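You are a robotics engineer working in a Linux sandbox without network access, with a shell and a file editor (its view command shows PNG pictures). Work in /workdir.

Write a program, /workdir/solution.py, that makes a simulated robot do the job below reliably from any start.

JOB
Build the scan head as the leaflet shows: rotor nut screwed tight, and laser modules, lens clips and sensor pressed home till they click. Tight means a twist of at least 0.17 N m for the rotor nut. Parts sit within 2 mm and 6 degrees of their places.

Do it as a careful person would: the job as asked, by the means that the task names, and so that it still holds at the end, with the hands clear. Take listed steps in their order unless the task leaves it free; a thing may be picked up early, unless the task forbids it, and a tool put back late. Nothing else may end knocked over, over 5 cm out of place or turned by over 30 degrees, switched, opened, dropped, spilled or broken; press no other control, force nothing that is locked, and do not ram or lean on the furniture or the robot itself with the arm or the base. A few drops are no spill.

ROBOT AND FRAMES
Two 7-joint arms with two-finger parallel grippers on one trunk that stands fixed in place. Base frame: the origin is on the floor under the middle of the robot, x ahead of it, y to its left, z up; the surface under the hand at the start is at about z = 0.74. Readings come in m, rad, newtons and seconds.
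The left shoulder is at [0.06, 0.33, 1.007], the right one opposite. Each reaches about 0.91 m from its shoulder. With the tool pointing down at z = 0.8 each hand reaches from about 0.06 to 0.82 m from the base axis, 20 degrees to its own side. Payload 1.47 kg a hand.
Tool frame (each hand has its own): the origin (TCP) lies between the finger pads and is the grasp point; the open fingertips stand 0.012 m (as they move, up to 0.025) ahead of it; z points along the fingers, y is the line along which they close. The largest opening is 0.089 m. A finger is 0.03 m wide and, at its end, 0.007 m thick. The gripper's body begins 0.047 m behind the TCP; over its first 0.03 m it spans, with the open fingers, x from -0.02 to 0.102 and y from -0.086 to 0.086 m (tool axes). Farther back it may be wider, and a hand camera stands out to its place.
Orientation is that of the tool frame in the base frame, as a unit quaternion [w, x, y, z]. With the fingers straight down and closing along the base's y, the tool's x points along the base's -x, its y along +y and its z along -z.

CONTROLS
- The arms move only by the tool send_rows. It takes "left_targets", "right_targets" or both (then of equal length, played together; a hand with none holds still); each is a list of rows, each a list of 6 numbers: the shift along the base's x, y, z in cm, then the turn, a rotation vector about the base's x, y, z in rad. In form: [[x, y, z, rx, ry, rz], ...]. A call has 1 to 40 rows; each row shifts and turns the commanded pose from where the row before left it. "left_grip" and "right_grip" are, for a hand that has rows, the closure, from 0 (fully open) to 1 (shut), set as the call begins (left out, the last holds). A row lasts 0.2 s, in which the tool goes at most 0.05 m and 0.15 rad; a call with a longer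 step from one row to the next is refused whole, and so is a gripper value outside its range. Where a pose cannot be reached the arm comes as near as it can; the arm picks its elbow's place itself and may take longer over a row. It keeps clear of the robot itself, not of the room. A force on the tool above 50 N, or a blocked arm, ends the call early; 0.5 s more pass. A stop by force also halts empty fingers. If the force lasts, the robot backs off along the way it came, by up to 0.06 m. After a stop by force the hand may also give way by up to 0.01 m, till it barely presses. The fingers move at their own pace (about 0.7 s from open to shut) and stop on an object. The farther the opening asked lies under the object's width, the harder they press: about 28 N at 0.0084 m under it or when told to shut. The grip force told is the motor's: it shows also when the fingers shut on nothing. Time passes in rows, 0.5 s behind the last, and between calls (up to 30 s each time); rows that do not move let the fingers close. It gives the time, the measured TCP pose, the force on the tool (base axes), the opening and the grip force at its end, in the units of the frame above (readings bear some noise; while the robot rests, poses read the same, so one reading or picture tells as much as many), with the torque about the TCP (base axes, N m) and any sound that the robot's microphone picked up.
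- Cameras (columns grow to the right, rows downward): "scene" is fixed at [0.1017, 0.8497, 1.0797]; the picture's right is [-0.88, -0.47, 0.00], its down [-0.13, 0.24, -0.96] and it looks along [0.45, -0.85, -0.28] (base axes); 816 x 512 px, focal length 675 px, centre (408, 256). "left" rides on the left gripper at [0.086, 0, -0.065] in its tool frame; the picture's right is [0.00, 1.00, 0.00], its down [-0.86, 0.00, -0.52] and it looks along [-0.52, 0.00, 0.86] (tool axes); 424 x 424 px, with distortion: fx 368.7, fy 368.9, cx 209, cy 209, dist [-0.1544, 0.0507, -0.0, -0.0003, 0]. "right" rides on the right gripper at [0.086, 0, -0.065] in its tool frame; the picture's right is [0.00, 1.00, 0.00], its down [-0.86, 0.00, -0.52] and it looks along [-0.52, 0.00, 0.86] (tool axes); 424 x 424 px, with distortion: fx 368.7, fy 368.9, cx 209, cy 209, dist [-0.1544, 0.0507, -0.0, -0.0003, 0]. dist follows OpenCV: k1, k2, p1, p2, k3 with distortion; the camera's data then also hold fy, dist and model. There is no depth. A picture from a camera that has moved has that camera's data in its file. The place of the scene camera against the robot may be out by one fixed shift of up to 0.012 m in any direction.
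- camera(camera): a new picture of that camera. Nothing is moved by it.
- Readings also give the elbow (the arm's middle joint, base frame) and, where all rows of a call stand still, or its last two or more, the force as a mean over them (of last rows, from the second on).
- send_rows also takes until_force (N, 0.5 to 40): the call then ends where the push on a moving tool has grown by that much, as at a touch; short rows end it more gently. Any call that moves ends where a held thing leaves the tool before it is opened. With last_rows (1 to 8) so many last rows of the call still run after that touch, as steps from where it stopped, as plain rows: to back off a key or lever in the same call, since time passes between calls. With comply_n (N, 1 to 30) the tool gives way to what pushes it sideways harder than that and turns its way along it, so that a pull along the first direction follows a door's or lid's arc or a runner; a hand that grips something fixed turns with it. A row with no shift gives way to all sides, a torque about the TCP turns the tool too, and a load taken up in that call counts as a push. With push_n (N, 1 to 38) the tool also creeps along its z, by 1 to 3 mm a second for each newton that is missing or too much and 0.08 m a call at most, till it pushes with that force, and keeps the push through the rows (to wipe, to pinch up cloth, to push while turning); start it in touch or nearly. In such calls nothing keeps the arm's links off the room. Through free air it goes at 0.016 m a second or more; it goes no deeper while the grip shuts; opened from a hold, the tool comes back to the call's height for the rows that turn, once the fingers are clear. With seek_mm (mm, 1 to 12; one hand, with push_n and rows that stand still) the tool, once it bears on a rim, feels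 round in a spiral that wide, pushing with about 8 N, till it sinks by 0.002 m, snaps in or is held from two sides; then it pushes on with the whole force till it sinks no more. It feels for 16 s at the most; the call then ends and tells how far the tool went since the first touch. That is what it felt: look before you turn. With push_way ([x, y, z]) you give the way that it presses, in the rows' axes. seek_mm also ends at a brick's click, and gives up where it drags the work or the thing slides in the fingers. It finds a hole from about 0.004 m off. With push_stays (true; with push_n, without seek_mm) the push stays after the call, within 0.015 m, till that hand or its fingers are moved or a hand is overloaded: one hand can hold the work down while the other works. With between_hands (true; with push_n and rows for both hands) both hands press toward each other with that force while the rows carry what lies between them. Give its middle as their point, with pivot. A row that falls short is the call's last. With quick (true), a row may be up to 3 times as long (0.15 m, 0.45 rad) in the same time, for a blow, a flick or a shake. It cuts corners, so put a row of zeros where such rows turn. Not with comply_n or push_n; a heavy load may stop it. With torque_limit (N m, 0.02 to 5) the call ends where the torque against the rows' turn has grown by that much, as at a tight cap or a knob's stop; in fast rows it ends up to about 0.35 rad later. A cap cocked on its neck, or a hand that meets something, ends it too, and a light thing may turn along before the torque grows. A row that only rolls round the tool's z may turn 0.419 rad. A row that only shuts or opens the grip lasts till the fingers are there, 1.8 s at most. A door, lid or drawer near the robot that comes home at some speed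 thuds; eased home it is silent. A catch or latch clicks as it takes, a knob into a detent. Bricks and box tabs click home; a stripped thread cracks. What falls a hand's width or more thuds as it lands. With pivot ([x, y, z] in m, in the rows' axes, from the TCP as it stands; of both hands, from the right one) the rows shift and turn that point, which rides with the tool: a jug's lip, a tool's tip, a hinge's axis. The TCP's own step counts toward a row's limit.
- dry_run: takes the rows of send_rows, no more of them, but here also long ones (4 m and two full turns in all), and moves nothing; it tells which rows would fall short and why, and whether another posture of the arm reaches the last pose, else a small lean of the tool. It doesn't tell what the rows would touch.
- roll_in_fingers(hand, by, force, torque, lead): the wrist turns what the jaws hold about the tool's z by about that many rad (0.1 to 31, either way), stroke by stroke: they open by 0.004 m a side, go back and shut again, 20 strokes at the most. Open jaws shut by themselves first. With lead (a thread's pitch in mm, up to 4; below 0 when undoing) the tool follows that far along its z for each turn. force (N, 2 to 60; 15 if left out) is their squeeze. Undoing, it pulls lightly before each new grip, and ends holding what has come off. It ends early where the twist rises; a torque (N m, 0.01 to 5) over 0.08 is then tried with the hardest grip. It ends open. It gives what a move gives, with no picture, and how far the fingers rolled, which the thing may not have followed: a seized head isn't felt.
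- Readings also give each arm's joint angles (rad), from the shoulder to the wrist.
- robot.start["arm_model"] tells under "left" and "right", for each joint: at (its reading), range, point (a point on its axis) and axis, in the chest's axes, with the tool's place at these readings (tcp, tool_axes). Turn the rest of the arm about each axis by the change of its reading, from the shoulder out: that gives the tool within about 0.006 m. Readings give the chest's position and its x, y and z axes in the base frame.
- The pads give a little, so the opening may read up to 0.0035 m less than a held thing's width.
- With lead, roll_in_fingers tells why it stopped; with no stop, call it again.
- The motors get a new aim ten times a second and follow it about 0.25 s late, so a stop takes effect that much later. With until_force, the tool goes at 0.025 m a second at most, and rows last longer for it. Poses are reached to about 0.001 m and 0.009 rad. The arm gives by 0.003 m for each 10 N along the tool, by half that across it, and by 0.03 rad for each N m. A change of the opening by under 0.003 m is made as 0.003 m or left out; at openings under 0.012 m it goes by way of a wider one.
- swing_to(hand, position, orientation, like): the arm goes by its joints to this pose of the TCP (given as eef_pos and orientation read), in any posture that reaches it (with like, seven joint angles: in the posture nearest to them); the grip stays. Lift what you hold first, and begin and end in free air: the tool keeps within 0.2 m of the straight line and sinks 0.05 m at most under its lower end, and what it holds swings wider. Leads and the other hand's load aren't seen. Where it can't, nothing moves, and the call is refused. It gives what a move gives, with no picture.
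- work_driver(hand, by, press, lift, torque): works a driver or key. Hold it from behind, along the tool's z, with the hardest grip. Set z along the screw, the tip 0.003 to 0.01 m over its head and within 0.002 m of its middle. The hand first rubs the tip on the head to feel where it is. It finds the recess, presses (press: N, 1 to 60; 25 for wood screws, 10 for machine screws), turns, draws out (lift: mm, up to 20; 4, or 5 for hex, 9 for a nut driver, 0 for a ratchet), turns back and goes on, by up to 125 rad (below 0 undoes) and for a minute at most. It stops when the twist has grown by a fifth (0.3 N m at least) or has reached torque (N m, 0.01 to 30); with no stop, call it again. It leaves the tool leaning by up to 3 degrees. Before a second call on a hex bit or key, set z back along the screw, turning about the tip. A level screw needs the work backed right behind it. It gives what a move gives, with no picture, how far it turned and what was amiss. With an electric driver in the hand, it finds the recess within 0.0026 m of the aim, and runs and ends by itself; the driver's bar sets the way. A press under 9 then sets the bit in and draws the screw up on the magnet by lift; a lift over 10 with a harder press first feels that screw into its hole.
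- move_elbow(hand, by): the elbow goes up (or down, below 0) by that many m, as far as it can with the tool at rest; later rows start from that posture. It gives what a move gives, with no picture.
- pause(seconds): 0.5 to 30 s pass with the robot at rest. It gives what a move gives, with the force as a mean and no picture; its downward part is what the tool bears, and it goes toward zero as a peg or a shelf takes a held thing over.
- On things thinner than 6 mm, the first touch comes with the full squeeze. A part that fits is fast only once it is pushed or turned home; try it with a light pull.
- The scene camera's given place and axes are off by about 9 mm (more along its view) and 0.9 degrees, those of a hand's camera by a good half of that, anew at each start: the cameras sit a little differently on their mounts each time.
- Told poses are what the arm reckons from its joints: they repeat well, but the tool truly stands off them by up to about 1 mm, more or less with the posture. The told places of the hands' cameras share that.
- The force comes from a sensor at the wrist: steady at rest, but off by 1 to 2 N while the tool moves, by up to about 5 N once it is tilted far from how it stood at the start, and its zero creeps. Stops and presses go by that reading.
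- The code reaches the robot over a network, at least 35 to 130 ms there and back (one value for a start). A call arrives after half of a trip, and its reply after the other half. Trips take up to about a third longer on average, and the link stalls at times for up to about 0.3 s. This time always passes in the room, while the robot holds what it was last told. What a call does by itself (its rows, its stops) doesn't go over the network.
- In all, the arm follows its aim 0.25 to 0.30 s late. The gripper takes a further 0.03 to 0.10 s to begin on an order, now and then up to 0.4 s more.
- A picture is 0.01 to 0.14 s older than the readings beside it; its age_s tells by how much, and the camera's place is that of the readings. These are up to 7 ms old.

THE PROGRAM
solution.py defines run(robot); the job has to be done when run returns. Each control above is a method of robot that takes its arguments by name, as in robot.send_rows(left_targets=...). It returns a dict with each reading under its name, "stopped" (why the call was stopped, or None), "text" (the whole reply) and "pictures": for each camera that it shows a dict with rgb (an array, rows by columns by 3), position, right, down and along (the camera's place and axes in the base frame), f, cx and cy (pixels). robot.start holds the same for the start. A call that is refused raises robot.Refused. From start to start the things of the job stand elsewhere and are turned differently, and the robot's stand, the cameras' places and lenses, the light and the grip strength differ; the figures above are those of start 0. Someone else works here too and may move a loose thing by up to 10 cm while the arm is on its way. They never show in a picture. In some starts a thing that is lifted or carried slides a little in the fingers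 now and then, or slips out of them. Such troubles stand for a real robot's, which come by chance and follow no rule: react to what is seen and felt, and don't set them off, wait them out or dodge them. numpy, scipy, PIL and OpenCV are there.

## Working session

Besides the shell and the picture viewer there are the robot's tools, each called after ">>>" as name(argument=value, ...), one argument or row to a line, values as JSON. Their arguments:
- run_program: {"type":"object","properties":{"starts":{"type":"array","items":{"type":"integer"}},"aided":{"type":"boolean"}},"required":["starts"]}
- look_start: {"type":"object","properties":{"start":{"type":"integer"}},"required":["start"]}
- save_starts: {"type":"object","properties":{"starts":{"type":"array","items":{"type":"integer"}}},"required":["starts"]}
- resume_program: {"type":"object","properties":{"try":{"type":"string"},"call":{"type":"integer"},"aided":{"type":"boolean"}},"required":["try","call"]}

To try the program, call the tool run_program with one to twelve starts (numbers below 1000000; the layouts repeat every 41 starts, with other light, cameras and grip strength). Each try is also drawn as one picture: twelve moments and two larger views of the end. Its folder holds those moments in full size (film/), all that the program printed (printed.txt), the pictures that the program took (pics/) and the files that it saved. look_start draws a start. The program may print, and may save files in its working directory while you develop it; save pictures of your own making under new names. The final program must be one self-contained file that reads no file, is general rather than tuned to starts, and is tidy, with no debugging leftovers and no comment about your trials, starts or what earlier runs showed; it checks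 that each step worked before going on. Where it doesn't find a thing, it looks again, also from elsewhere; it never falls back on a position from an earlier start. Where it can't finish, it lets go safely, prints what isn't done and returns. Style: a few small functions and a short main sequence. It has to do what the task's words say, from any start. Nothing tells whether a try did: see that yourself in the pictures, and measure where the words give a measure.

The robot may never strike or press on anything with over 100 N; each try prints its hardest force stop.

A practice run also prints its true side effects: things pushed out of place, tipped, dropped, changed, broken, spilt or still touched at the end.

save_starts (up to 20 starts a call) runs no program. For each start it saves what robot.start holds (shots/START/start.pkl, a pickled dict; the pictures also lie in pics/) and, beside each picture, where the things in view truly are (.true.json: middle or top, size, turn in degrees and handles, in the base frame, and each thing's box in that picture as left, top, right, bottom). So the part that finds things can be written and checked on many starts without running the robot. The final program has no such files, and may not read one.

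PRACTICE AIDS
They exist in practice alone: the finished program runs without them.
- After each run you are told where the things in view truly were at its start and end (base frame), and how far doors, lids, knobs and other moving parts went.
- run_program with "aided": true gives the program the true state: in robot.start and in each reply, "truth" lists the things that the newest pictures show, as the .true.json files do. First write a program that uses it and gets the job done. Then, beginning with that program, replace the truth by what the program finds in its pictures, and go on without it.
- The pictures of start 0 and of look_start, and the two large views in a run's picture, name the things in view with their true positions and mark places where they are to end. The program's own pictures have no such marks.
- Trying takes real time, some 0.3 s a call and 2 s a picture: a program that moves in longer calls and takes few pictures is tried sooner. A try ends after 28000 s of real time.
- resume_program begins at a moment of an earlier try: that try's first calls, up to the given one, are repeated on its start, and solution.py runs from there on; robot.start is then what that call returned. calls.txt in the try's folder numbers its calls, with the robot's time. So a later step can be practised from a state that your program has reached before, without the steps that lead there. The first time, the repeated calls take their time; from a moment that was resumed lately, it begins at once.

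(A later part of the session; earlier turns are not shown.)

>>> run_program(
  starts=[123,53,54,55,56,57,58,59],
  aided=true,
)

```text
start 123: the program ran to its end; ended at 1736 s after 767 calls; force stops 0; side effects: none; picture: runs/028_start123/film.png
truly, at the start (base frame, m): collimator lens middle [0.319, 0.276, 0.756], turned -169.0 degrees; beam mirror middle [0.499, 0.382, 0.757], turned 56.0 degrees; collimator lens middle [0.24, 0.176, 0.756], turned 94.0 degrees; beam mirror middle [0.588, 0.023, 0.757], turned -124.0 degrees; collimator lens middle [0.557, 0.191, 0.756], turned -3.0 degrees; beam mirror middle [0.578, 0.065, 0.757], turned 0.0 degrees; collimator lens middle [0.405, 0.356, 0.756], turned 149.0 degrees; beam mirror middle [0.605, 0.156, 0.757], turned 11.0 degrees; polygon mirror middle [0.29, -0.193, 0.746], turned -94.0 degrees; clamp ring middle [0.25, -0.026, 0.744], turned -175.0 degrees; long scan lens middle [0.394, -0.15, 0.753], turned -62.0 degrees; laser module middle [0.344, 0.349, 0.75], turned 34.0 degrees; laser module middle [0.701, 0.305, 0.75], turned -136.0 degrees; laser module middle [0.581, 0.263, 0.75], turned -44.0 degrees; laser module middle [0.258, 0.355, 0.75], turned -103.0 degrees; rotor nut middle [0.493, -0.135, 0.748], turned 56.0 degrees
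truly, at the end (base frame, m): beam mirror middle [0.445, 0.165, 0.771], turned -45.0 degrees; beam mirror middle [0.445, 0.215, 0.771], turned -45.0 degrees; long scan lens middle [0.378, -0.02, 0.767], turned 90.0 degrees; laser module middle [0.332, 0.115, 0.769], turned -89.0 degrees; laser module middle [0.332, 0.065, 0.769], turned -90.0 degrees; laser module middle [0.332, 0.165, 0.769], turned -90.0 degrees; lens clip middle [0.378, -0.06, 0.775], turned -90.0 degrees; lens clip middle [0.378, 0.02, 0.775], turned -91.0 degrees; beam sensor middle [0.318, -0.063, 0.769], turned -90.0 degrees; filter bowl middle [0.38, -0.497, 0.827], turned -90.0 degrees; retaining nut middle [0.38, -0.497, 0.833], turned -90.0 degrees; clogged element middle [0.38, -0.497, 0.798], turned 90.0 degrees; new element middle [0.33, -0.647, 0.766], turned 90.0 degrees; vacuum ejector middle [0.395, 0.545, 0.755], turned -90.0 degrees; silencer middle [0.465, 0.545, 0.751], turned -90.0 degrees; cross arm middle [0.465, 0.615, 0.761], turned -90.0 degrees
seated [4, 4, 4, 1, 1, 1, 1, 2, 1] real 1225

start 53: the program ran to its end; ended at 1708 s after 769 calls; force stops 0; side effects: none; picture: runs/028_start53/film.png
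truly, at the start (base frame, m): collimator lens middle [0.473, 0.256, 0.756], turned 59.0 degrees; beam mirror middle [0.34, 0.002, 0.757], turned -18.0 degrees; collimator lens middle [0.487, 0.183, 0.756], turned -7.0 degrees; beam mirror middle [0.688, 0.013, 0.757], turned 46.0 degrees; collimator lens middle [0.61, 0.226, 0.756], turned -49.0 degrees; beam mirror middle [0.54, 0.222, 0.757], turned -36.0 degrees; collimator lens middle [0.646, 0.144, 0.756], turned -43.0 degrees; beam mirror middle [0.655, 0.335, 0.757], turned -77.0 degrees; polygon mirror middle [0.605, -0.247, 0.746], turned -20.0 degrees; clamp ring middle [0.678, -0.066, 0.744], turned -170.0 degrees; long scan lens middle [0.342, -0.092, 0.753], turned -58.0 degrees; laser module middle [0.679, 0.219, 0.75], turned 165.0 degrees; laser module middle [0.403, 0.232, 0.75], turned -150.0 degrees; laser module middle [0.413, 0.321, 0.75], turned -65.0 degrees; laser module middle [0.518, 0.307, 0.75], turned 85.0 degrees; rotor nut middle [0.597, -0.355, 0.748], turned -60.0 degrees
truly, at the end (base frame, m): polygon mirror middle [0.561, -0.125, 0.774], turned -135.0 degrees; clamp ring middle [0.561, -0.125, 0.784], turned -69.0 degrees; rotor nut middle [0.561, -0.125, 0.796], turned 50.0 degrees; lens clip middle [0.477, -0.08, 0.775], turned -90.0 degrees; filter bowl middle [0.48, -0.597, 0.827], turned -90.0 degrees; retaining nut middle [0.48, -0.597, 0.833], turned -90.0 degrees; clogged element middle [0.48, -0.597, 0.798], turned 90.0 degrees; new element middle [0.43, -0.747, 0.766], turned 90.0 degrees; waste tray middle [0.5, -0.447, 0.757], turned -90.0 degrees
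seated [4, 4, 4, 1, 1, 1, 1, 2, 1] real 1314

start 54: the program ran to its end; ended at 1410 s after 661 calls; force stops 0; side effects: none; picture: runs/028_start54/film.png
truly, at the start (base frame, m): collimator lens middle [0.711, 0.188, 0.756], turned -87.0 degrees; beam mirror middle [0.61, 0.242, 0.757], turned 5.0 degrees; collimator lens middle [0.568, 0.262, 0.756], turned -101.0 degrees; beam mirror middle [0.411, 0.322, 0.757], turned 124.0 degrees; collimator lens middle [0.4, 0.175, 0.756], turned 116.0 degrees; beam mirror middle [0.475, 0.355, 0.757], turned -111.0 degrees; collimator lens middle [0.698, 0.074, 0.756], turned -62.0 degrees; beam mirror middle [0.407, 0.368, 0.757], turned 144.0 degrees; polygon mirror middle [0.411, -0.38, 0.746], turned -3.0 degrees; clamp ring middle [0.466, -0.266, 0.744], turned -108.0 degrees; long scan lens middle [0.733, -0.22, 0.753], turned 22.0 degrees; laser module middle [0.584, 0.372, 0.75], turned -148.0 degrees; laser module middle [0.714, 0.314, 0.75], turned 143.0 degrees; laser module middle [0.518, 0.255, 0.75], turned -67.0 degrees; laser module middle [0.651, 0.35, 0.75], turned -99.0 degrees; rotor nut middle [0.472, -0.202, 0.748], turned 35.0 degrees
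truly, at the end (base frame, m): collimator lens middle [0.539, 0.115, 0.77], turned 90.0 degrees; beam mirror middle [0.595, 0.165, 0.771], turned -45.0 degrees; collimator lens middle [0.54, 0.015, 0.77], turned 90.0 degrees; beam mirror middle [0.594, 0.115, 0.771], turned -45.0 degrees; collimator lens middle [0.54, 0.165, 0.77], turned -90.0 degrees; beam mirror middle [0.595, 0.065, 0.771], turned -45.0 degrees; collimator lens middle [0.54, 0.065, 0.77], turned 90.0 degrees; beam mirror middle [0.595, 0.015, 0.771], turned -45.0 degrees; polygon mirror middle [0.611, -0.075, 0.774], turned -135.0 degrees; clamp ring middle [0.611, -0.076, 0.784], turned 9.0 degrees; long scan lens middle [0.527, -0.07, 0.767], turned -91.0 degrees; laser module middle [0.481, 0.015, 0.769], turned -90.0 degrees; laser module middle [0.481, 0.115, 0.769], turned -90.0 degrees; laser module middle [0.481, 0.165, 0.769], turned -90.0 degrees; laser module middle [0.481, 0.065, 0.769], turned -90.0 degrees; rotor nut middle [0.611, -0.075, 0.796], turned 145.0 degrees
seated [4, 4, 4, 1, 1, 1, 1, 2, 1] real 1120

start 55: the program ran to its end; ended at 1613 s after 736 calls; force stops 0; side effects: none; picture: runs/028_start55/film.png
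truly, at the start (base frame, m): collimator lens middle [0.716, 0.126, 0.756], turned 160.0 degrees; beam mirror middle [0.795, 0.179, 0.757], turned 42.0 degrees; collimator lens middle [0.444, -0.032, 0.756], turned 132.0 degrees; beam mirror middle [0.65, 0.151, 0.757], turned -71.0 degrees; collimator lens middle [0.515, 0.236, 0.756], turned -24.0 degrees; beam mirror middle [0.545, 0.316, 0.757], turned 78.0 degrees; collimator lens middle [0.472, 0.126, 0.756], turned -155.0 degrees; beam mirror middle [0.6, 0.133, 0.757], turned -66.0 degrees; polygon mirror middle [0.696, -0.35, 0.746], turned 131.0 degrees; clamp ring middle [0.601, -0.291, 0.744], turned 132.0 degrees; long scan lens middle [0.751, -0.098, 0.753], turned -83.0 degrees; laser module middle [0.536, 0.177, 0.75], turned -126.0 degrees; laser module middle [0.604, 0.244, 0.75], turned -104.0 degrees; laser module middle [0.668, 0.265, 0.75], turned 57.0 degrees; laser module middle [0.739, 0.204, 0.75], turned 114.0 degrees; rotor nut middle [0.747, -0.27, 0.748], turned -159.0 degrees
truly, at the end (base frame, m): collimator lens middle [0.59, 0.064, 0.77], turned -91.0 degrees; beam mirror middle [0.644, -0.036, 0.771], turned -46.0 degrees; collimator lens middle [0.589, -0.036, 0.77], turned -91.0 degrees; beam mirror middle [0.644, 0.014, 0.771], turned -46.0 degrees; collimator lens middle [0.588, -0.085, 0.77], turned 89.0 degrees; beam mirror middle [0.643, -0.086, 0.771], turned -46.0 degrees; collimator lens middle [0.59, 0.014, 0.77], turned 89.0 degrees; beam mirror middle [0.645, 0.064, 0.771], turned -46.0 degrees; polygon mirror middle [0.659, -0.176, 0.774], turned 44.0 degrees; clamp ring middle [0.659, -0.176, 0.784], turned -114.0 degrees; long scan lens middle [0.575,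 -0.17, 0.767], turned 89.0 degrees; laser module middle [0.531, 0.065, 0.769], turned -91.0 degrees; laser module middle [0.53, -0.035, 0.769], turned -91.0 degrees; laser module middle [0.53, -0.085, 0.769], turned -91.0 degrees; laser module middle [0.531, 0.015, 0.769], turned -91.0 degrees; rotor nut middle [0.659, -0.176, 0.796], turned -54.0 degrees
seated [4, 4, 4, 1, 1, 1, 1, 2, 1] real 1211

start 56: the program ran to its end; ended at 2205 s after 980 calls; force stops 0; side effects: none; picture: runs/028_start56/film.png
truly, at the start (base frame, m): collimator lens middle [0.576, 0.125, 0.756], turned 0.0 degrees; beam mirror middle [0.755, -0.017, 0.757], turned 52.0 degrees; collimator lens middle [0.452, -0.05, 0.756], turned 173.0 degrees; beam mirror middle [0.447, 0.048, 0.757], turned -24.0 degrees; collimator lens middle [0.743, 0.12, 0.756], turned -88.0 degrees; beam mirror middle [0.783, -0.086, 0.757], turned 148.0 degrees; collimator lens middle [0.824, 0.254, 0.756], turned -141.0 degrees; beam mirror middle [0.736, -0.079, 0.757], turned -89.0 degrees; polygon mirror middle [0.747, -0.349, 0.746], turned -128.0 degrees; clamp ring middle [0.57, -0.402, 0.744], turned 157.0 degrees; long scan lens middle [0.555, -0.311, 0.753], turned 27.0 degrees; laser module middle [0.442, 0.25, 0.75], turned -112.0 degrees; laser module middle [0.698, 0.173, 0.75], turned -5.0 degrees; laser module middle [0.444, 0.129, 0.75], turned 59.0 degrees; laser module middle [0.59, 0.254, 0.75], turned -175.0 degrees; rotor nut middle [0.46, -0.338, 0.748], turned 103.0 degrees
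truly, at the end (base frame, m): collimator lens middle [0.59, 0.065, 0.77], turned -90.0 degrees; beam mirror middle [0.645, 0.015, 0.771], turned -45.0 degrees; collimator lens middle [0.59, -0.035, 0.77], turned -91.0 degrees; beam mirror middle [0.645, 0.065, 0.771], turned -45.0 degrees; collimator lens middle [0.59, 0.015, 0.77], turned 90.0 degrees; beam mirror middle [0.645, -0.085, 0.771], turned -45.0 degrees; collimator lens middle [0.59, -0.085, 0.77], turned 90.0 degrees; beam mirror middle [0.645, -0.035, 0.771], turned -45.0 degrees; polygon mirror middle [0.662, -0.174, 0.774], turned 134.0 degrees; clamp ring middle [0.662, -0.175, 0.784], turned -115.0 degrees; long scan lens middle [0.578, -0.169, 0.767], turned -90.0 degrees; laser module middle [0.532, -0.085, 0.769], turned -90.0 degrees; laser module middle [0.532, 0.015, 0.769], turned -90.0 degrees; laser module middle [0.531, 0.065, 0.769], turned -90.0 degrees; laser module middle [0.532, -0.035, 0.769], turned -90.0 degrees; rotor nut middle [0.662, -0.175, 0.796], turned -154.0 degrees
seated [4, 4, 4, 1, 1, 1, 1, 2, 1] real 1648

start 57: the program ran to its end; ended at 1454 s after 642 calls; force stops 0; side effects: none; picture: runs/028_start57/film.png
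truly, at the start (base frame, m): collimator lens middle [0.356, 0.023, 0.756], turned 3.0 degrees; beam mirror middle [0.612, 0.209, 0.757], turned -179.0 degrees; collimator lens middle [0.351, -0.085, 0.756], turned -71.0 degrees; beam mirror middle [0.616, 0.15, 0.757], turned 108.0 degrees; collimator lens middle [0.666, -0.117, 0.756], turned 133.0 degrees; beam mirror middle [0.474, 0.223, 0.757], turned -131.0 degrees; collimator lens middle [0.345, 0.154, 0.756], turned 110.0 degrees; beam mirror middle [0.567, 0.129, 0.757], turned 59.0 degrees; polygon mirror middle [0.729, -0.276, 0.746], turned 94.0 degrees; clamp ring middle [0.701, -0.372, 0.744], turned -108.0 degrees; long scan lens middle [0.443, -0.321, 0.753], turned -166.0 degrees; laser module middle [0.355, 0.09, 0.75], turned 177.0 degrees; laser module middle [0.634, 0.268, 0.75], turned -30.0 degrees; laser module middle [0.493, 0.165, 0.75], turned 93.0 degrees; laser module middle [0.563, 0.232, 0.75], turned -104.0 degrees; rotor nut middle [0.337, -0.398, 0.748], turned -93.0 degrees
truly, at the end (base frame, m): collimator lens middle [0.49, 0.015, 0.77], turned -90.0 degrees; beam mirror middle [0.544, -0.085, 0.771], turned -45.0 degrees; collimator lens middle [0.49, -0.085, 0.77], turned 91.0 degrees; beam mirror middle [0.545, 0.015, 0.771], turned -45.0 degrees; collimator lens middle [0.49, -0.035, 0.77], turned -90.0 degrees; beam mirror middle [0.545, -0.035, 0.771], turned -45.0 degrees; collimator lens middle [0.49, 0.065, 0.77], turned -90.0 degrees; beam mirror middle [0.545, 0.065, 0.771], turned -45.0 degrees; polygon mirror middle [0.561, -0.176, 0.774], turned -1.0 degrees; clamp ring middle [0.561, -0.176, 0.784], turned 0.0 degrees; long scan lens middle [0.477, -0.171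, 0.767], turned 90.0 degrees; laser module middle [0.431, 0.065, 0.769], turned -90.0 degrees; laser module middle [0.431, -0.085, 0.769], turned -90.0 degrees; laser module middle [0.431, 0.015, 0.769], turned -91.0 degrees; laser module middle [0.431, -0.035, 0.769], turned -90.0 degrees; rotor nut middle [0.561, -0.175, 0.796], turned -2.0 degrees
seated [4, 4, 4, 1, 1, 1, 1, 2, 1] real 1119

start 58: the program ran to its end; ended at 1560 s after 702 calls; force stops 0; side effects: none; picture: runs/028_start58/film.png
truly, at the start (base frame, m): collimator lens middle [0.473, 0.338, 0.756], turned -88.0 degrees; beam mirror middle [0.491, 0.285, 0.757], turned -94.0 degrees; collimator lens middle [0.821, 0.172, 0.756], turned 93.0 degrees; beam mirror middle [0.659, 0.3, 0.757], turned 156.0 degrees; collimator lens middle [0.768, -0.054, 0.756], turned 175.0 degrees; beam mirror middle [0.697, 0.345, 0.757], turned -32.0 degrees; collimator lens middle [0.664, 0.243, 0.756], turned -84.0 degrees; beam mirror middle [0.788, 0.077, 0.757], turned 92.0 degrees; polygon mirror middle [0.721, -0.41, 0.746], turned 93.0 degrees; clamp ring middle [0.446, -0.179, 0.744], turned -134.0 degrees; long scan lens middle [0.473, -0.356, 0.753], turned -42.0 degrees; laser module middle [0.553, 0.247, 0.75], turned 117.0 degrees; laser module middle [0.663, 0.187, 0.75], turned 120.0 degrees; laser module middle [0.721, 0.251, 0.75], turned -97.0 degrees; laser module middle [0.488, 0.212, 0.75], turned -47.0 degrees; rotor nut middle [0.448, -0.244, 0.748], turned 92.0 degrees
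truly, at the end (base frame, m): collimator lens middle [0.589, 0.015, 0.77], turned 90.0 degrees; beam mirror middle [0.645, 0.065, 0.771], turned -45.0 degrees; collimator lens middle [0.589, 0.065, 0.77], turned -90.0 degrees; beam mirror middle [0.644, 0.015, 0.771], turned -45.0 degrees; collimator lens middle [0.589, -0.035, 0.77], turned 91.0 degrees; beam mirror middle [0.644, -0.035, 0.771], turned -45.0 degrees; collimator lens middle [0.59, 0.115, 0.77], turned 90.0 degrees; beam mirror middle [0.644, 0.115, 0.771], turned -45.0 degrees; polygon mirror middle [0.661, -0.125, 0.774], turned 135.0 degrees; clamp ring middle [0.661, -0.125, 0.784], turned -2.0 degrees; long scan lens middle [0.577, -0.12, 0.767], turned 90.0 degrees; laser module middle [0.531, 0.065, 0.77], turned -90.0 degrees; laser module middle [0.531, 0.115, 0.769], turned -90.0 degrees; laser module middle [0.531, -0.035, 0.769], turned -90.0 degrees; laser module middle [0.531, 0.015, 0.769], turned -91.0 degrees; rotor nut middle [0.661, -0.125, 0.796], turned -158.0 degrees
seated [4, 4, 4, 1, 1, 1, 1, 2, 1] real 1189

start 59: the program ran to its end; ended at 1552 s after 691 calls; force stops 0; side effects: none; picture: runs/028_start59/film.png
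truly, at the start (base frame, m): collimator lens middle [0.34, -0.008, 0.756], turned 91.0 degrees; beam mirror middle [0.385, 0.305, 0.757], turned 4.0 degrees; collimator lens middle [0.648, 0.248, 0.756], turned 15.0 degrees; beam mirror middle [0.366, 0.115, 0.757], turned 69.0 degrees; collimator lens middle [0.336, 0.316, 0.756], turned 61.0 degrees; beam mirror middle [0.555, 0.342, 0.757], turned 70.0 degrees; collimator lens middle [0.499, 0.23, 0.756], turned 176.0 degrees; beam mirror middle [0.358, 0.066, 0.757], turned -137.0 degrees; polygon mirror middle [0.469, -0.275, 0.746], turned -147.0 degrees; clamp ring middle [0.348, -0.258, 0.744], turned -38.0 degrees; long scan lens middle [0.565, -0.227, 0.753], turned -139.0 degrees; laser module middle [0.371, 0.232, 0.75], turned 164.0 degrees; laser module middle [0.476, 0.302, 0.75], turned 43.0 degrees; laser module middle [0.576, 0.274, 0.75], turned -102.0 degrees; laser module middle [0.645, 0.305, 0.75], turned 140.0 degrees; rotor nut middle [0.561, -0.303, 0.748], turned -98.0 degrees
truly, at the end (base frame, m): beam mirror middle [0.545, 0.165, 0.771], turned -45.0 degrees; collimator lens middle [0.49, 0.115, 0.77], turned -90.0 degrees; beam mirror middle [0.545, 0.115, 0.771], turned -45.0 degrees; collimator lens middle [0.49, 0.165, 0.77], turned -90.0 degrees; beam mirror middle [0.545, 0.065, 0.771], turned -45.0 degrees; polygon mirror middle [0.562, -0.075, 0.774], turned 90.0 degrees; clamp ring middle [0.562, -0.075, 0.784], turned -14.0 degrees; long scan lens middle [0.478, -0.07, 0.767], turned 90.0 degrees; laser module middle [0.432, 0.165, 0.769], turned -90.0 degrees; lens clip middle [0.478, -0.11, 0.775], turned 90.0 degrees; lens clip middle [0.478, -0.03, 0.775], turned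 -90.0 degrees; beam sensor middle [0.418, -0.113, 0.769], turned -90.0 degrees; filter bowl middle [0.48, -0.547, 0.827], turned -90.0 degrees; retaining nut middle [0.48, -0.547, 0.833], turned -90.0 degrees; clogged element middle [0.48, -0.547, 0.798], turned 90.0 degrees; new element middle [0.43, -0.697, 0.766], turned 90.0 degrees
seated [4, 4, 4, 1, 1, 1, 1, 2, 1] real 1113
```

```bash
cd /workdir; for d in runs/028_*; do echo == $d $(grep -c "> bring_in" $d/log.txt); grep "TROUBLE\|LOSE\|HUNT\|REFUSED\|NOTRIGHT\|way_out\|making_room\|> search" $d/log.txt | cut -c1-200; done
```

```text
== runs/028_start123 36
== runs/028_start53 35
   #214 swing_to REFUSED it found no way there; nothing moved {'hand': 'right', 'position': [0.361, 0.222, 0.837], 'like': [1.378, 0.702, 0.0, 1.722, -1.387, 1.142, 2.348], 'orientation': [0.008, 0.84
   #216 swing_to REFUSED it found no way there; nothing moved {'hand': 'right', 'position': [0.361, 0.222, 0.857], 'like': [1.379, 0.66, 0.0, 1.733, -1.373, 1.148, 2.314], 'orientation': [0.008, 0.843
   #218 swing_to REFUSED it found no way there; nothing moved {'hand': 'right', 'position': [0.361, 0.222, 0.917], 'like': [1.382, 0.546, 0.0, 1.746, -1.327, 1.173, 2.207], 'orientation': [0.008, 0.84
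   TROUBLE set_down there is no free way
   TROUBLE pick a laser module doesn't lie as it seemed to
   LOSE laser module [679.44 220.43 749.62]
    HUNT laser module 0.025 None None
  > search ['laser module'] n=282 real=514 cpu=114
    HUNT laser module 0.1 (array([720.12, 184.68, 750.  ]), array([1., 0., 0.]), False) (array([ 0.12, -0.32,  0.  ]), 90)
   TROUBLE pick the fingers missed a lens clip
   LOSE lens clip [ 493.65 -276.4   746.61]
    HUNT lens clip 0.025 (array([ 495.02, -277.35,  746.9 ]), array([1., 0., 0.]), False) (array([  17.02, -157.35,  -20.1 ]), 0)
   TROUBLE pick the fingers missed a lens clip
   LOSE lens clip [ 493.92 -277.36  746.53]
    HUNT lens clip 0.025 (array([ 495.32, -278.07,  746.9 ]), array([1., 0., 0.]), False) (array([  17.32, -158.07,  -20.1 ]), 0)
== runs/028_start54 35
   NOTRIGHT collimator lens 1
== runs/028_start55 37
   NOTRIGHT collimator lens 1
  > way_out ['long scan lens'] n=532 real=951 cpu=181
   TROUBLE put_in a lens clip did not go in
== runs/028_start56 47
   #91 swing_to REFUSED it found no way there; nothing moved {'hand': 'right', 'position': [0.754, -0.135, 0.841], 'like': [0.267, 0.849, 0.0, 1.224, 0.032, 0.846, 0.007], 'orientation': [-0.028, 0.98
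   #93 swing_to REFUSED it found no way there; nothing moved {'hand': 'right', 'position': [0.756, -0.136, 0.881], 'like': [0.266, 0.805, 0.0, 1.185, 0.023, 0.922, 0.013], 'orientation': [-0.026, 0.98
   #95 swing_to REFUSED it found no way there; nothing moved {'hand': 'right', 'position': [0.76, -0.137, 0.942], 'like': [0.266, 0.775, 0.0, 1.065, 0.013, 1.063, 0.014], 'orientation': [-0.023, 0.985
   TROUBLE set_down there is no free way
    #97 swing_to REFUSED it found no way there; nothing moved {'hand': 'right', 'position': [0.756, -0.158, 0.88], 'like': [0.224, 0.776, -0.002, 1.24, 0.098, 0.889, -0.061], 'orientation': [-0.05, 0.
    #98 swing_to REFUSED it found no way there; nothing moved {'hand': 'right', 'position': [0.756, -0.165, 0.903], 'like': [0.22, 0.742, -0.002, 1.234, 0.068, 0.925, -0.028], 'orientation': [-0.04, 0
    #99 swing_to REFUSED it found no way there; nothing moved {'hand': 'right', 'position': [0.755, -0.175, 0.936], 'like': [0.214, 0.701, -0.002, 1.209, 0.032, 0.986, 0.014], 'orientation': [-0.027, 
    TROUBLE set_down there is no free way
   TROUBLE pick the fingers missed a laser module
   LOSE laser module [702.91 186.41 750.02]
    HUNT laser module 0.025 (array([703.15, 186.07, 750.  ]), array([1., 0., 0.]), False) (array([0.15, 0.07, 0.  ]), 90)
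  > search ['laser module'] n=431 real=879 cpu=234
   TROUBLE pick the fingers missed a laser module
   LOSE laser module [539.94 202.31 749.4 ]
    HUNT laser module 0.025 (array([540.16, 201.83, 750.  ]), array([1., 0., 0.]), False) (array([ 0.16, -0.17,  0.  ]), 90)
   TROUBLE put_in a move was stopped: stopped in row 2 (left hand): the held thing left the tool; the commanded pose is now the measured one
   LOSE laser module [687.78 189.82 825.59]
    HUNT laser module 0.09 None None
  > search ['laser module'] n=554 real=1035 cpu=300
    HUNT laser module 0.1 None None
   TROUBLE set_down a move was stopped: stopped in row 2 (left hand): the held thing left the tool; the commanded pose is now the measured one
   LOSE laser module [536.23 177.06 831.55]
    HUNT laser module 0.09 None None
  > search ['laser module'] n=642 real=1216 cpu=387
   NOTRIGHT polygon mirror 1
   TROUBLE set_down a move was stopped: stopped in row 1 (right hand): the held thing left the tool; the commanded pose is now the measured one
   LOSE lens clip [ 471.47 -370.7   847.72]
    HUNT lens clip 0.09 (array([ 533.76, -332.33,  748.9 ]), array([ 0.,  0., -1.]), False) (array([ -44.24, -122.33,  -26.1 ]), 0)
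== runs/028_start57 33
   NOTRIGHT collimator lens 1
== runs/028_start58 36
   LOSE sensor [502.77 -27.25 749.  ]
== runs/028_start59 32
 > search ['rotor nut'] n=45 real=163 cpu=38
```

View /workdir/runs/028_start123/film.png

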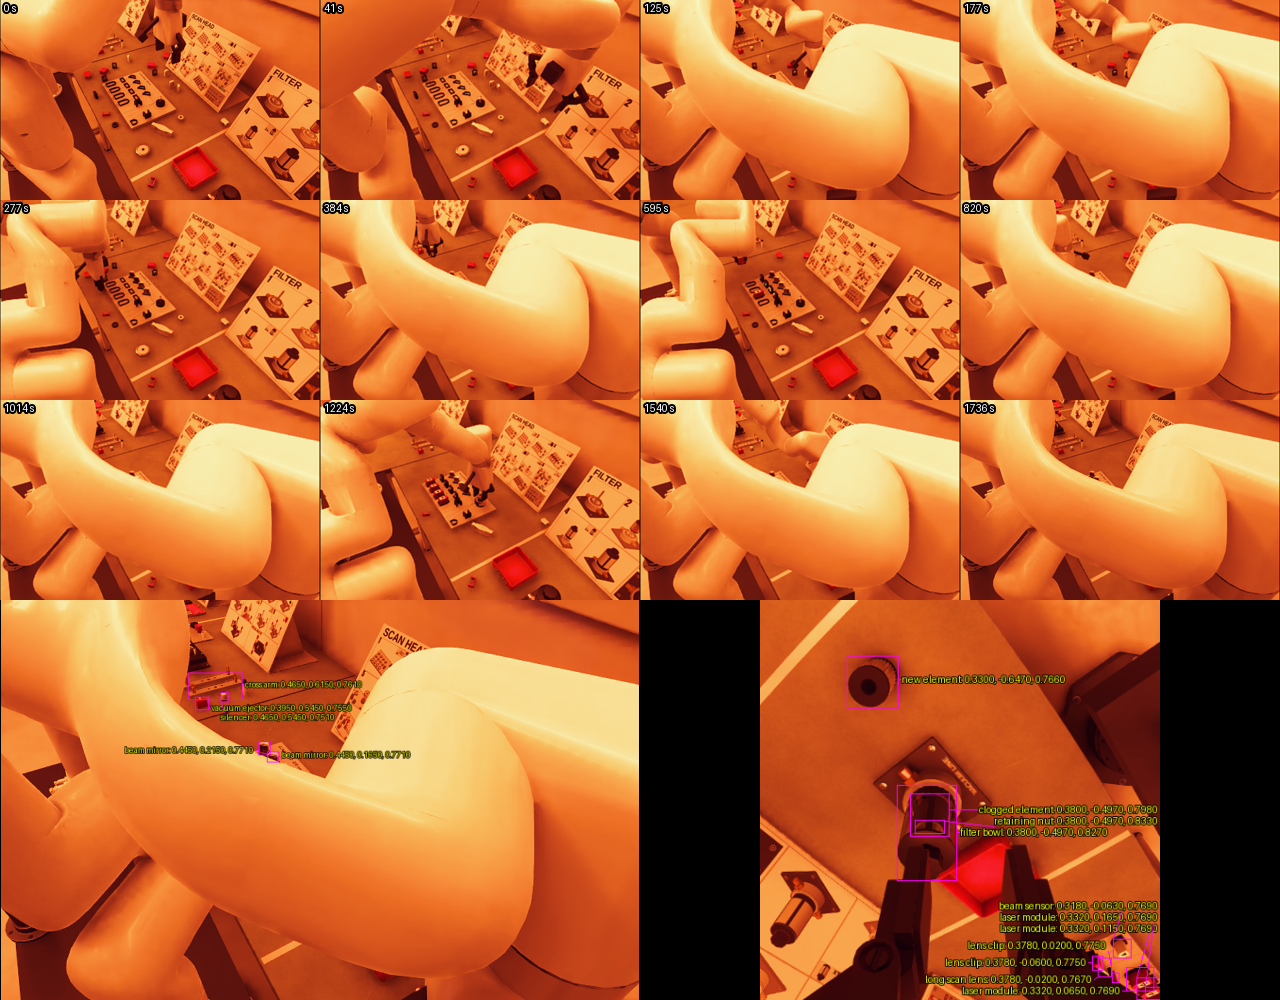

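```bash
cd /workdir; grep -h "NOTRIGHT" runs/02[5-8]_*/log.txt | sort | uniq -c; grep -n -B12 "missed a lens clip" runs/028_start53/log.txt | cut -c1-260
```

```text
      8    NOTRIGHT collimator lens 1
      5    NOTRIGHT polygon mirror 1
520-   #576 send r 10 {'until_force': 3} t=1325 p=[ 493.5 -277.9  767.3] F=[-0.3 -0.4 -0.2] M=[ 0.08 -0.06  0.  ] w=29.6 STOP the force on the tool changed by as much as was asked 
521-   #577 send r 1 {'right_grip': 0.55} t=1326 p=[ 493.5 -277.9  767.3] F=[-0.4 -0.4 -0.3] M=[ 0.07 -0.07 -0.01] w=40.1  
522-  > inspect ['lens clip'] n=578 real=1129 cpu=252
523-  > next_step ['lens clip'] n=580 real=1130 cpu=252
524-   step ('left', 'lean', 65, 25, 'w', 0.0298, 'place', None, 0.36, 'at [ 493.69 -277.16  746.79] up [ 1. -0.  0.] to [ 486.58 -228.23  740.  ]')
525-  > pick ['left', 'lens clip'] n=580 real=1135 cpu=256
526-   #581 send l 1 {'left_grip': 0.55} t=1334 p=[ 269.5  579.7 1049.4] F=[-0.1 -0.4 -0.2] M=[ 0.09 -0.02 -0.01] w=40.1  
527-   #588 send l 1 {'until_force': 8} t=1351 p=[ 472.4 -271.4  802.6] F=[ 0.3 -0.5 -0.2] M=[-0.04  0.02  0.09] w=40.1  
528-   fit[pick] pic#589 share=0.95/81 moved=[-0.05  0.74 -0.19  0.02  0.01 -0.13] 
529-   #590 send l 2 {'until_force': 5} t=1353 p=[ 473.  -270.4  772.5] F=[ 0.4  0.  -0.2] M=[-0.06  0.01  0.03] w=40.1 STOP the force on the tool changed by as much as was asked 
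530-   #591 send l 1 {'until_force': 5} t=1355 p=[ 472.9 -270.4  772.3] F=[ 0.2 -0.2  0.8] M=[-0.03  0.09  0.06] w=40.1 STOP the force on the tool changed by as much as was asked 
531-   #592 send l 1 {'left_grip': 0.55} t=1356 p=[ 472.8 -270.4  772.4] F=[ 0.1 -0.2  1. ] M=[-0.02  0.12  0.06] w=40.1  
532:   TROUBLE pick the fingers missed a lens clip
--
584-   #662 send r 10 {'until_force': 3} t=1504 p=[ 493.6 -278.6  767.7] F=[-0.2 -0.4 -0.3] M=[ 0.08 -0.06 -0.01] w=29.6 STOP the force on the tool changed by as much as was asked 
585-   #663 send r 1 {'right_grip': 0.55} t=1505 p=[ 493.5 -278.6  767.7] F=[-0.3 -0.4 -0.5] M=[ 0.08 -0.06  0.  ] w=40.1  
586-  > inspect ['lens clip'] n=664 real=1216 cpu=271
587-  > next_step ['lens clip'] n=666 real=1217 cpu=272
588-   step ('left', 'lean', 65, 25, 'w', 0.0298, 'place', None, 0.36, 'at [ 493.66 -277.96  746.79] up [ 1.  0. -0.] to [ 486.58 -228.23  740.  ]')
589-  > pick ['left', 'lens clip'] n=666 real=1221 cpu=275
590-   #667 send l 1 {'left_grip': 0.55} t=1512 p=[ 270.9  580.3 1050.1] F=[ 0.  -0.1  0.2] M=[ 0.04  0.   -0.03] w=40.1  
591-   #674 send l 1 {'until_force': 8} t=1528 p=[ 472.7 -271.5  802.3] F=[0. 0. 0.] M=[-0.07  0.03  0.03] w=40.1  
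592-   fit[pick] pic#675 share=0.94/82 moved=[ 0.25  0.57 -0.26  0.    0.01 -0.22] 
593-   #676 send l 2 {'until_force': 5} t=1530 p=[ 473.9 -270.7  772.2] F=[ 0.2 -0.1 -0.2] M=[-0.06  0.    0.03] w=40.1 STOP the force on the tool changed by as much as was asked 
594-   #677 send l 1 {'until_force': 5} t=1532 p=[ 473.3 -271.5  771.9] F=[ 0.5  0.  -0.1] M=[-0.07  0.04  0.02] w=40.1 STOP the force on the tool changed by as much as was asked 
595-   #678 send l 1 {'left_grip': 0.55} t=1532 p=[ 473.5 -271.6  771.9] F=[ 0.2  0.  -0.2] M=[-0.08  0.01  0.02] w=40.1  
596:   TROUBLE pick the fingers missed a lens clip
```

```bash
cd /workdir; grep -n -A22 "> way_out" runs/028_start55/log.txt | cut -c1-240; echo; grep -n -B14 -A16 "did not go in" runs/028_start55/log.txt | cut -c1-420
```

```text
471:  > way_out ['long scan lens'] n=532 real=951 cpu=181
472-   step ('right', 'lean', 12, 12, 'w', 0.0238, 'place', None, 1.21, 'at [750.28 -98.8  752.57] up [-0. -0.  1.] to [ 674.94 -301.64  740.  ]')
473-  > pick ['right', 'long scan lens'] n=532 real=954 cpu=183
474-   #533 send r 1 {'right_grip': 0.46} t=1216 p=[ 270.1 -580.2 1050.5] F=[0.7 0.  0.7] M=[0.01 0.13 0.02] w=48.0  
475-   #538 send r 1 {'until_force': 8} t=1227 p=[ 749.  -103.2  808.8] F=[ 0.5 -0.6  0.4] M=[0.09 0.1  0.04] w=48.0  
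476-   fit[pick] pic#539 share=0.99/143 moved=[ 0.79  0.36 -0.21 -0.2  -0.04  0.02] truth-prior=[0.72 0.8  0.43] tilt=0 yaw=-83.0
477-   #540 send r 2 {'until_force': 5} t=1229 p=[ 749.9 -103.   773.8] F=[ 0.6 -0.5  0.5] M=[0.08 0.1  0.05] w=48.4  
478-   #541 send r 1 {'right_grip': 1.0} t=1230 p=[ 750.5 -102.5  774.7] F=[1.3 0.5 2.1] M=[0.1  0.13 0.03] w=24.6  
479-  > bring_in ['right'] n=541 real=960 cpu=183
480-  > set_down ['right'] n=541 real=960 cpu=184
481-   #544 send r 1 {'until_force': 8} t=1234 p=[ 673.1 -305.7  805. ] F=[ 0.8 -0.2 -0.9] M=[0.05 0.14 0.05] w=24.6  
482-   #545 send r 10 {'until_force': 3} t=1238 p=[ 673.3 -305.3  774.8] F=[0.6 0.  1.5] M=[0.02 0.15 0.06] w=24.6  
483-   #546 send r 1 {'right_grip': 0.46} t=1239 p=[ 673.3 -305.1  772.8] F=[0.7 0.1 0.3] M=[-0.01  0.12  0.05] w=47.6  
484-  > inspect ['long scan lens'] n=547 real=965 cpu=184
485-  > next_step ['long scan lens'] n=549 real=969 cpu=185
486-   step ('right', 'lean', 0, 0, 'w', 0.0238, 'place', 0, 0.0, 'at [ 676.01 -299.73  752.66] up [ 0. -0.  1.] to [ 578.16 -169.19  753.48]')
487-  > pick ['right', 'long scan lens'] n=549 real=969 cpu=185
488-   #550 send r 1 {'right_grip': 0.62} t=1246 p=[ 679.7 -290.2  850.8] F=[0.3 0.3 0.4] M=[-0.02  0.06  0.03] w=33.5  
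489-   fit[pick] pic#552 share=1.00/142 moved=[-0.91 -0.85 -0.28 -0.28  0.04  0.13] truth-prior=[-1.01 -1.27  0.34] tilt=0 yaw=-106.0
490-   #553 send r 2 {'until_force': 5} t=1253 p=[ 675.  -300.1  773.9] F=[0.6 0.2 0.3] M=[-0.01  0.11  0.02] w=33.5  
491-   #554 send r 1 {'right_grip': 1.0} t=1254 p=[ 675.1 -300.3  774.2] F=[ 0.6 -0.3  0.7] M=[0.03 0.11 0.03] w=24.2  
492-  > bring_in ['right'] n=554 real=973 cpu=186
493-  > put_in ['right'] n=554 real=973 cpu=186

518-  > next_step ['lens clip'] n=583 real=1013 cpu=195
519-   step ('right', 'lean', 0, 0, 'w', 0.0298, 'place', 1, 0.4, 'at [ 509.96 -352.73  748.76] up [-0. -0.  1.] to [ 578.1  -209.19  765.61]')
520-  > pick ['right', 'lens clip'] n=583 real=1013 cpu=196
521-   #584 send r 1 {'right_grip': 0.55} t=1314 p=[ 509.6 -367.1  846.4] F=[0.6 0.2 0.7] M=[-0.02  0.11  0.02] w=40.2  
522-   fit[pick] pic#586 share=0.79/92 moved=[-0.22  0.49 -0.41 -0.19 -0.04 -0.74] 
523-   #587 send r 2 {'until_force': 5} t=1317 p=[ 509.9 -352.2  775.9] F=[ 0.7 -0.5  0.9] M=[0.09 0.14 0.03] w=40.2  
524-   #588 send r 1 {'right_grip': 1.0} t=1318 p=[ 509.8 -352.2  776.1] F=[ 0.7 -0.4  0.6] M=[0.06 0.12 0.03] w=29.6  
525-  > bring_in ['right'] n=588 real=1016 cpu=196
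526-   #589 send r 2 {'until_force': 8} t=1320 p=[ 531.1 -330.4  782. ] F=[0.4 0.1 0.1] M=[0.   0.07 0.03] w=29.6  
527-  > put_in ['right'] n=589 real=1017 cpu=196
528-   #592 send r 1 {'until_force': 8} t=1327 p=[ 578.  -209.   824.6] F=[0.6 0.2 0.6] M=[-0.02  0.11  0.03] w=29.6  
529-   fit[plate_seen] pic#593 share=0.89/310 moved=[-1.58 -0.63  0.49  0.11 -0.04 -0.62] 
530-   #594 send r 10 {'until_force': 4} t=1329 p=[ 575.  -209.8  813. ] F=[0.8 0.  0.3] M=[0.   0.13 0.03] w=29.6 STOP the force on the tool changed by as much as was asked 
531-   #595 send r 1 {'push_n': 18, 'seek_mm': 3} t=1338 p=[ 575.2 -211.8  810.3] F=[0.6 0.  1.6] M=[0.02 0.14 0.04] w=30.0 STOP it sank and bears again, or is held from two sides the right tool went since the first touch: [0.0, -0.002, -0.0027]
532:   TROUBLE put_in a lens clip did not go in
533-  > recover ['right'] n=595 real=1031 cpu=196
534-   #596 send r 1 {'right_grip': 1.0} t=1339 p=[ 575.4 -211.8  810.3] F=[0.3 0.3 1. ] M=[-0.02  0.09  0.03] w=30.0  
535-   > set_down ['right'] n=596 real=1032 cpu=196
536-    #599 send r 2 {'until_force': 8} t=1343 p=[ 505.3 -319.9  806.2] F=[ 0.6 -0.1  0.5] M=[0.02 0.1  0.03] w=30.0  
537-    #600 send r 10 {'until_force': 3} t=1346 p=[ 505.4 -319.5  775.5] F=[ 0.1 -0.3  2.3] M=[0.02 0.07 0.02] w=30.0  
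538-    #601 send r 1 {'right_grip': 0.55} t=1347 p=[ 505.5 -319.9  774.6] F=[0.5 0.  0.4] M=[0.   0.1  0.03] w=40.2  
539-  > inspect ['lens clip'] n=602 real=1037 cpu=196
540-  > next_step ['lens clip'] n=605 real=1051 cpu=203
541-   step ('right', 'lean', 0, 0, 'w', 0.0298, 'place', 1, 0.4, 'at [ 505.66 -318.74  748.66] up [-0. -0.  1.] to [ 578.1  -209.19  765.61]')
542-  > pick ['right', 'lens clip'] n=605 real=1051 cpu=203
543-   #606 send r 1 {'right_grip': 0.55} t=1362 p=[ 504.3 -331.5  846.9] F=[ 0.3 -0.2  0.5] M=[0.03 0.07 0.02] w=40.2  
544-   fit[pick] pic#608 share=0.78/92 moved=[-0.3  -0.04 -0.3  -0.08  0.01 -0.43] 
545-   #609 send r 2 {'until_force': 5} t=1365 p=[ 505.7 -318.4  776.3] F=[ 0.7 -0.1  0.8] M=[0.02 0.12 0.03] w=40.2  
546-   #610 send r 1 {'right_grip': 1.0} t=1366 p=[ 505.6 -318.4  776.3] F=[ 0.5 -0.3  0.8] M=[0.06 0.09 0.03] w=29.6  
547-  > bring_in ['right'] n=610 real=1055 cpu=204
548-   #611 send r 2 {'until_force': 8} t=1368 p=[ 535.4 -318.4  781.8] F=[0.9 0.1 0.4] M=[-0.01  0.15  0.02] w=29.6  
```

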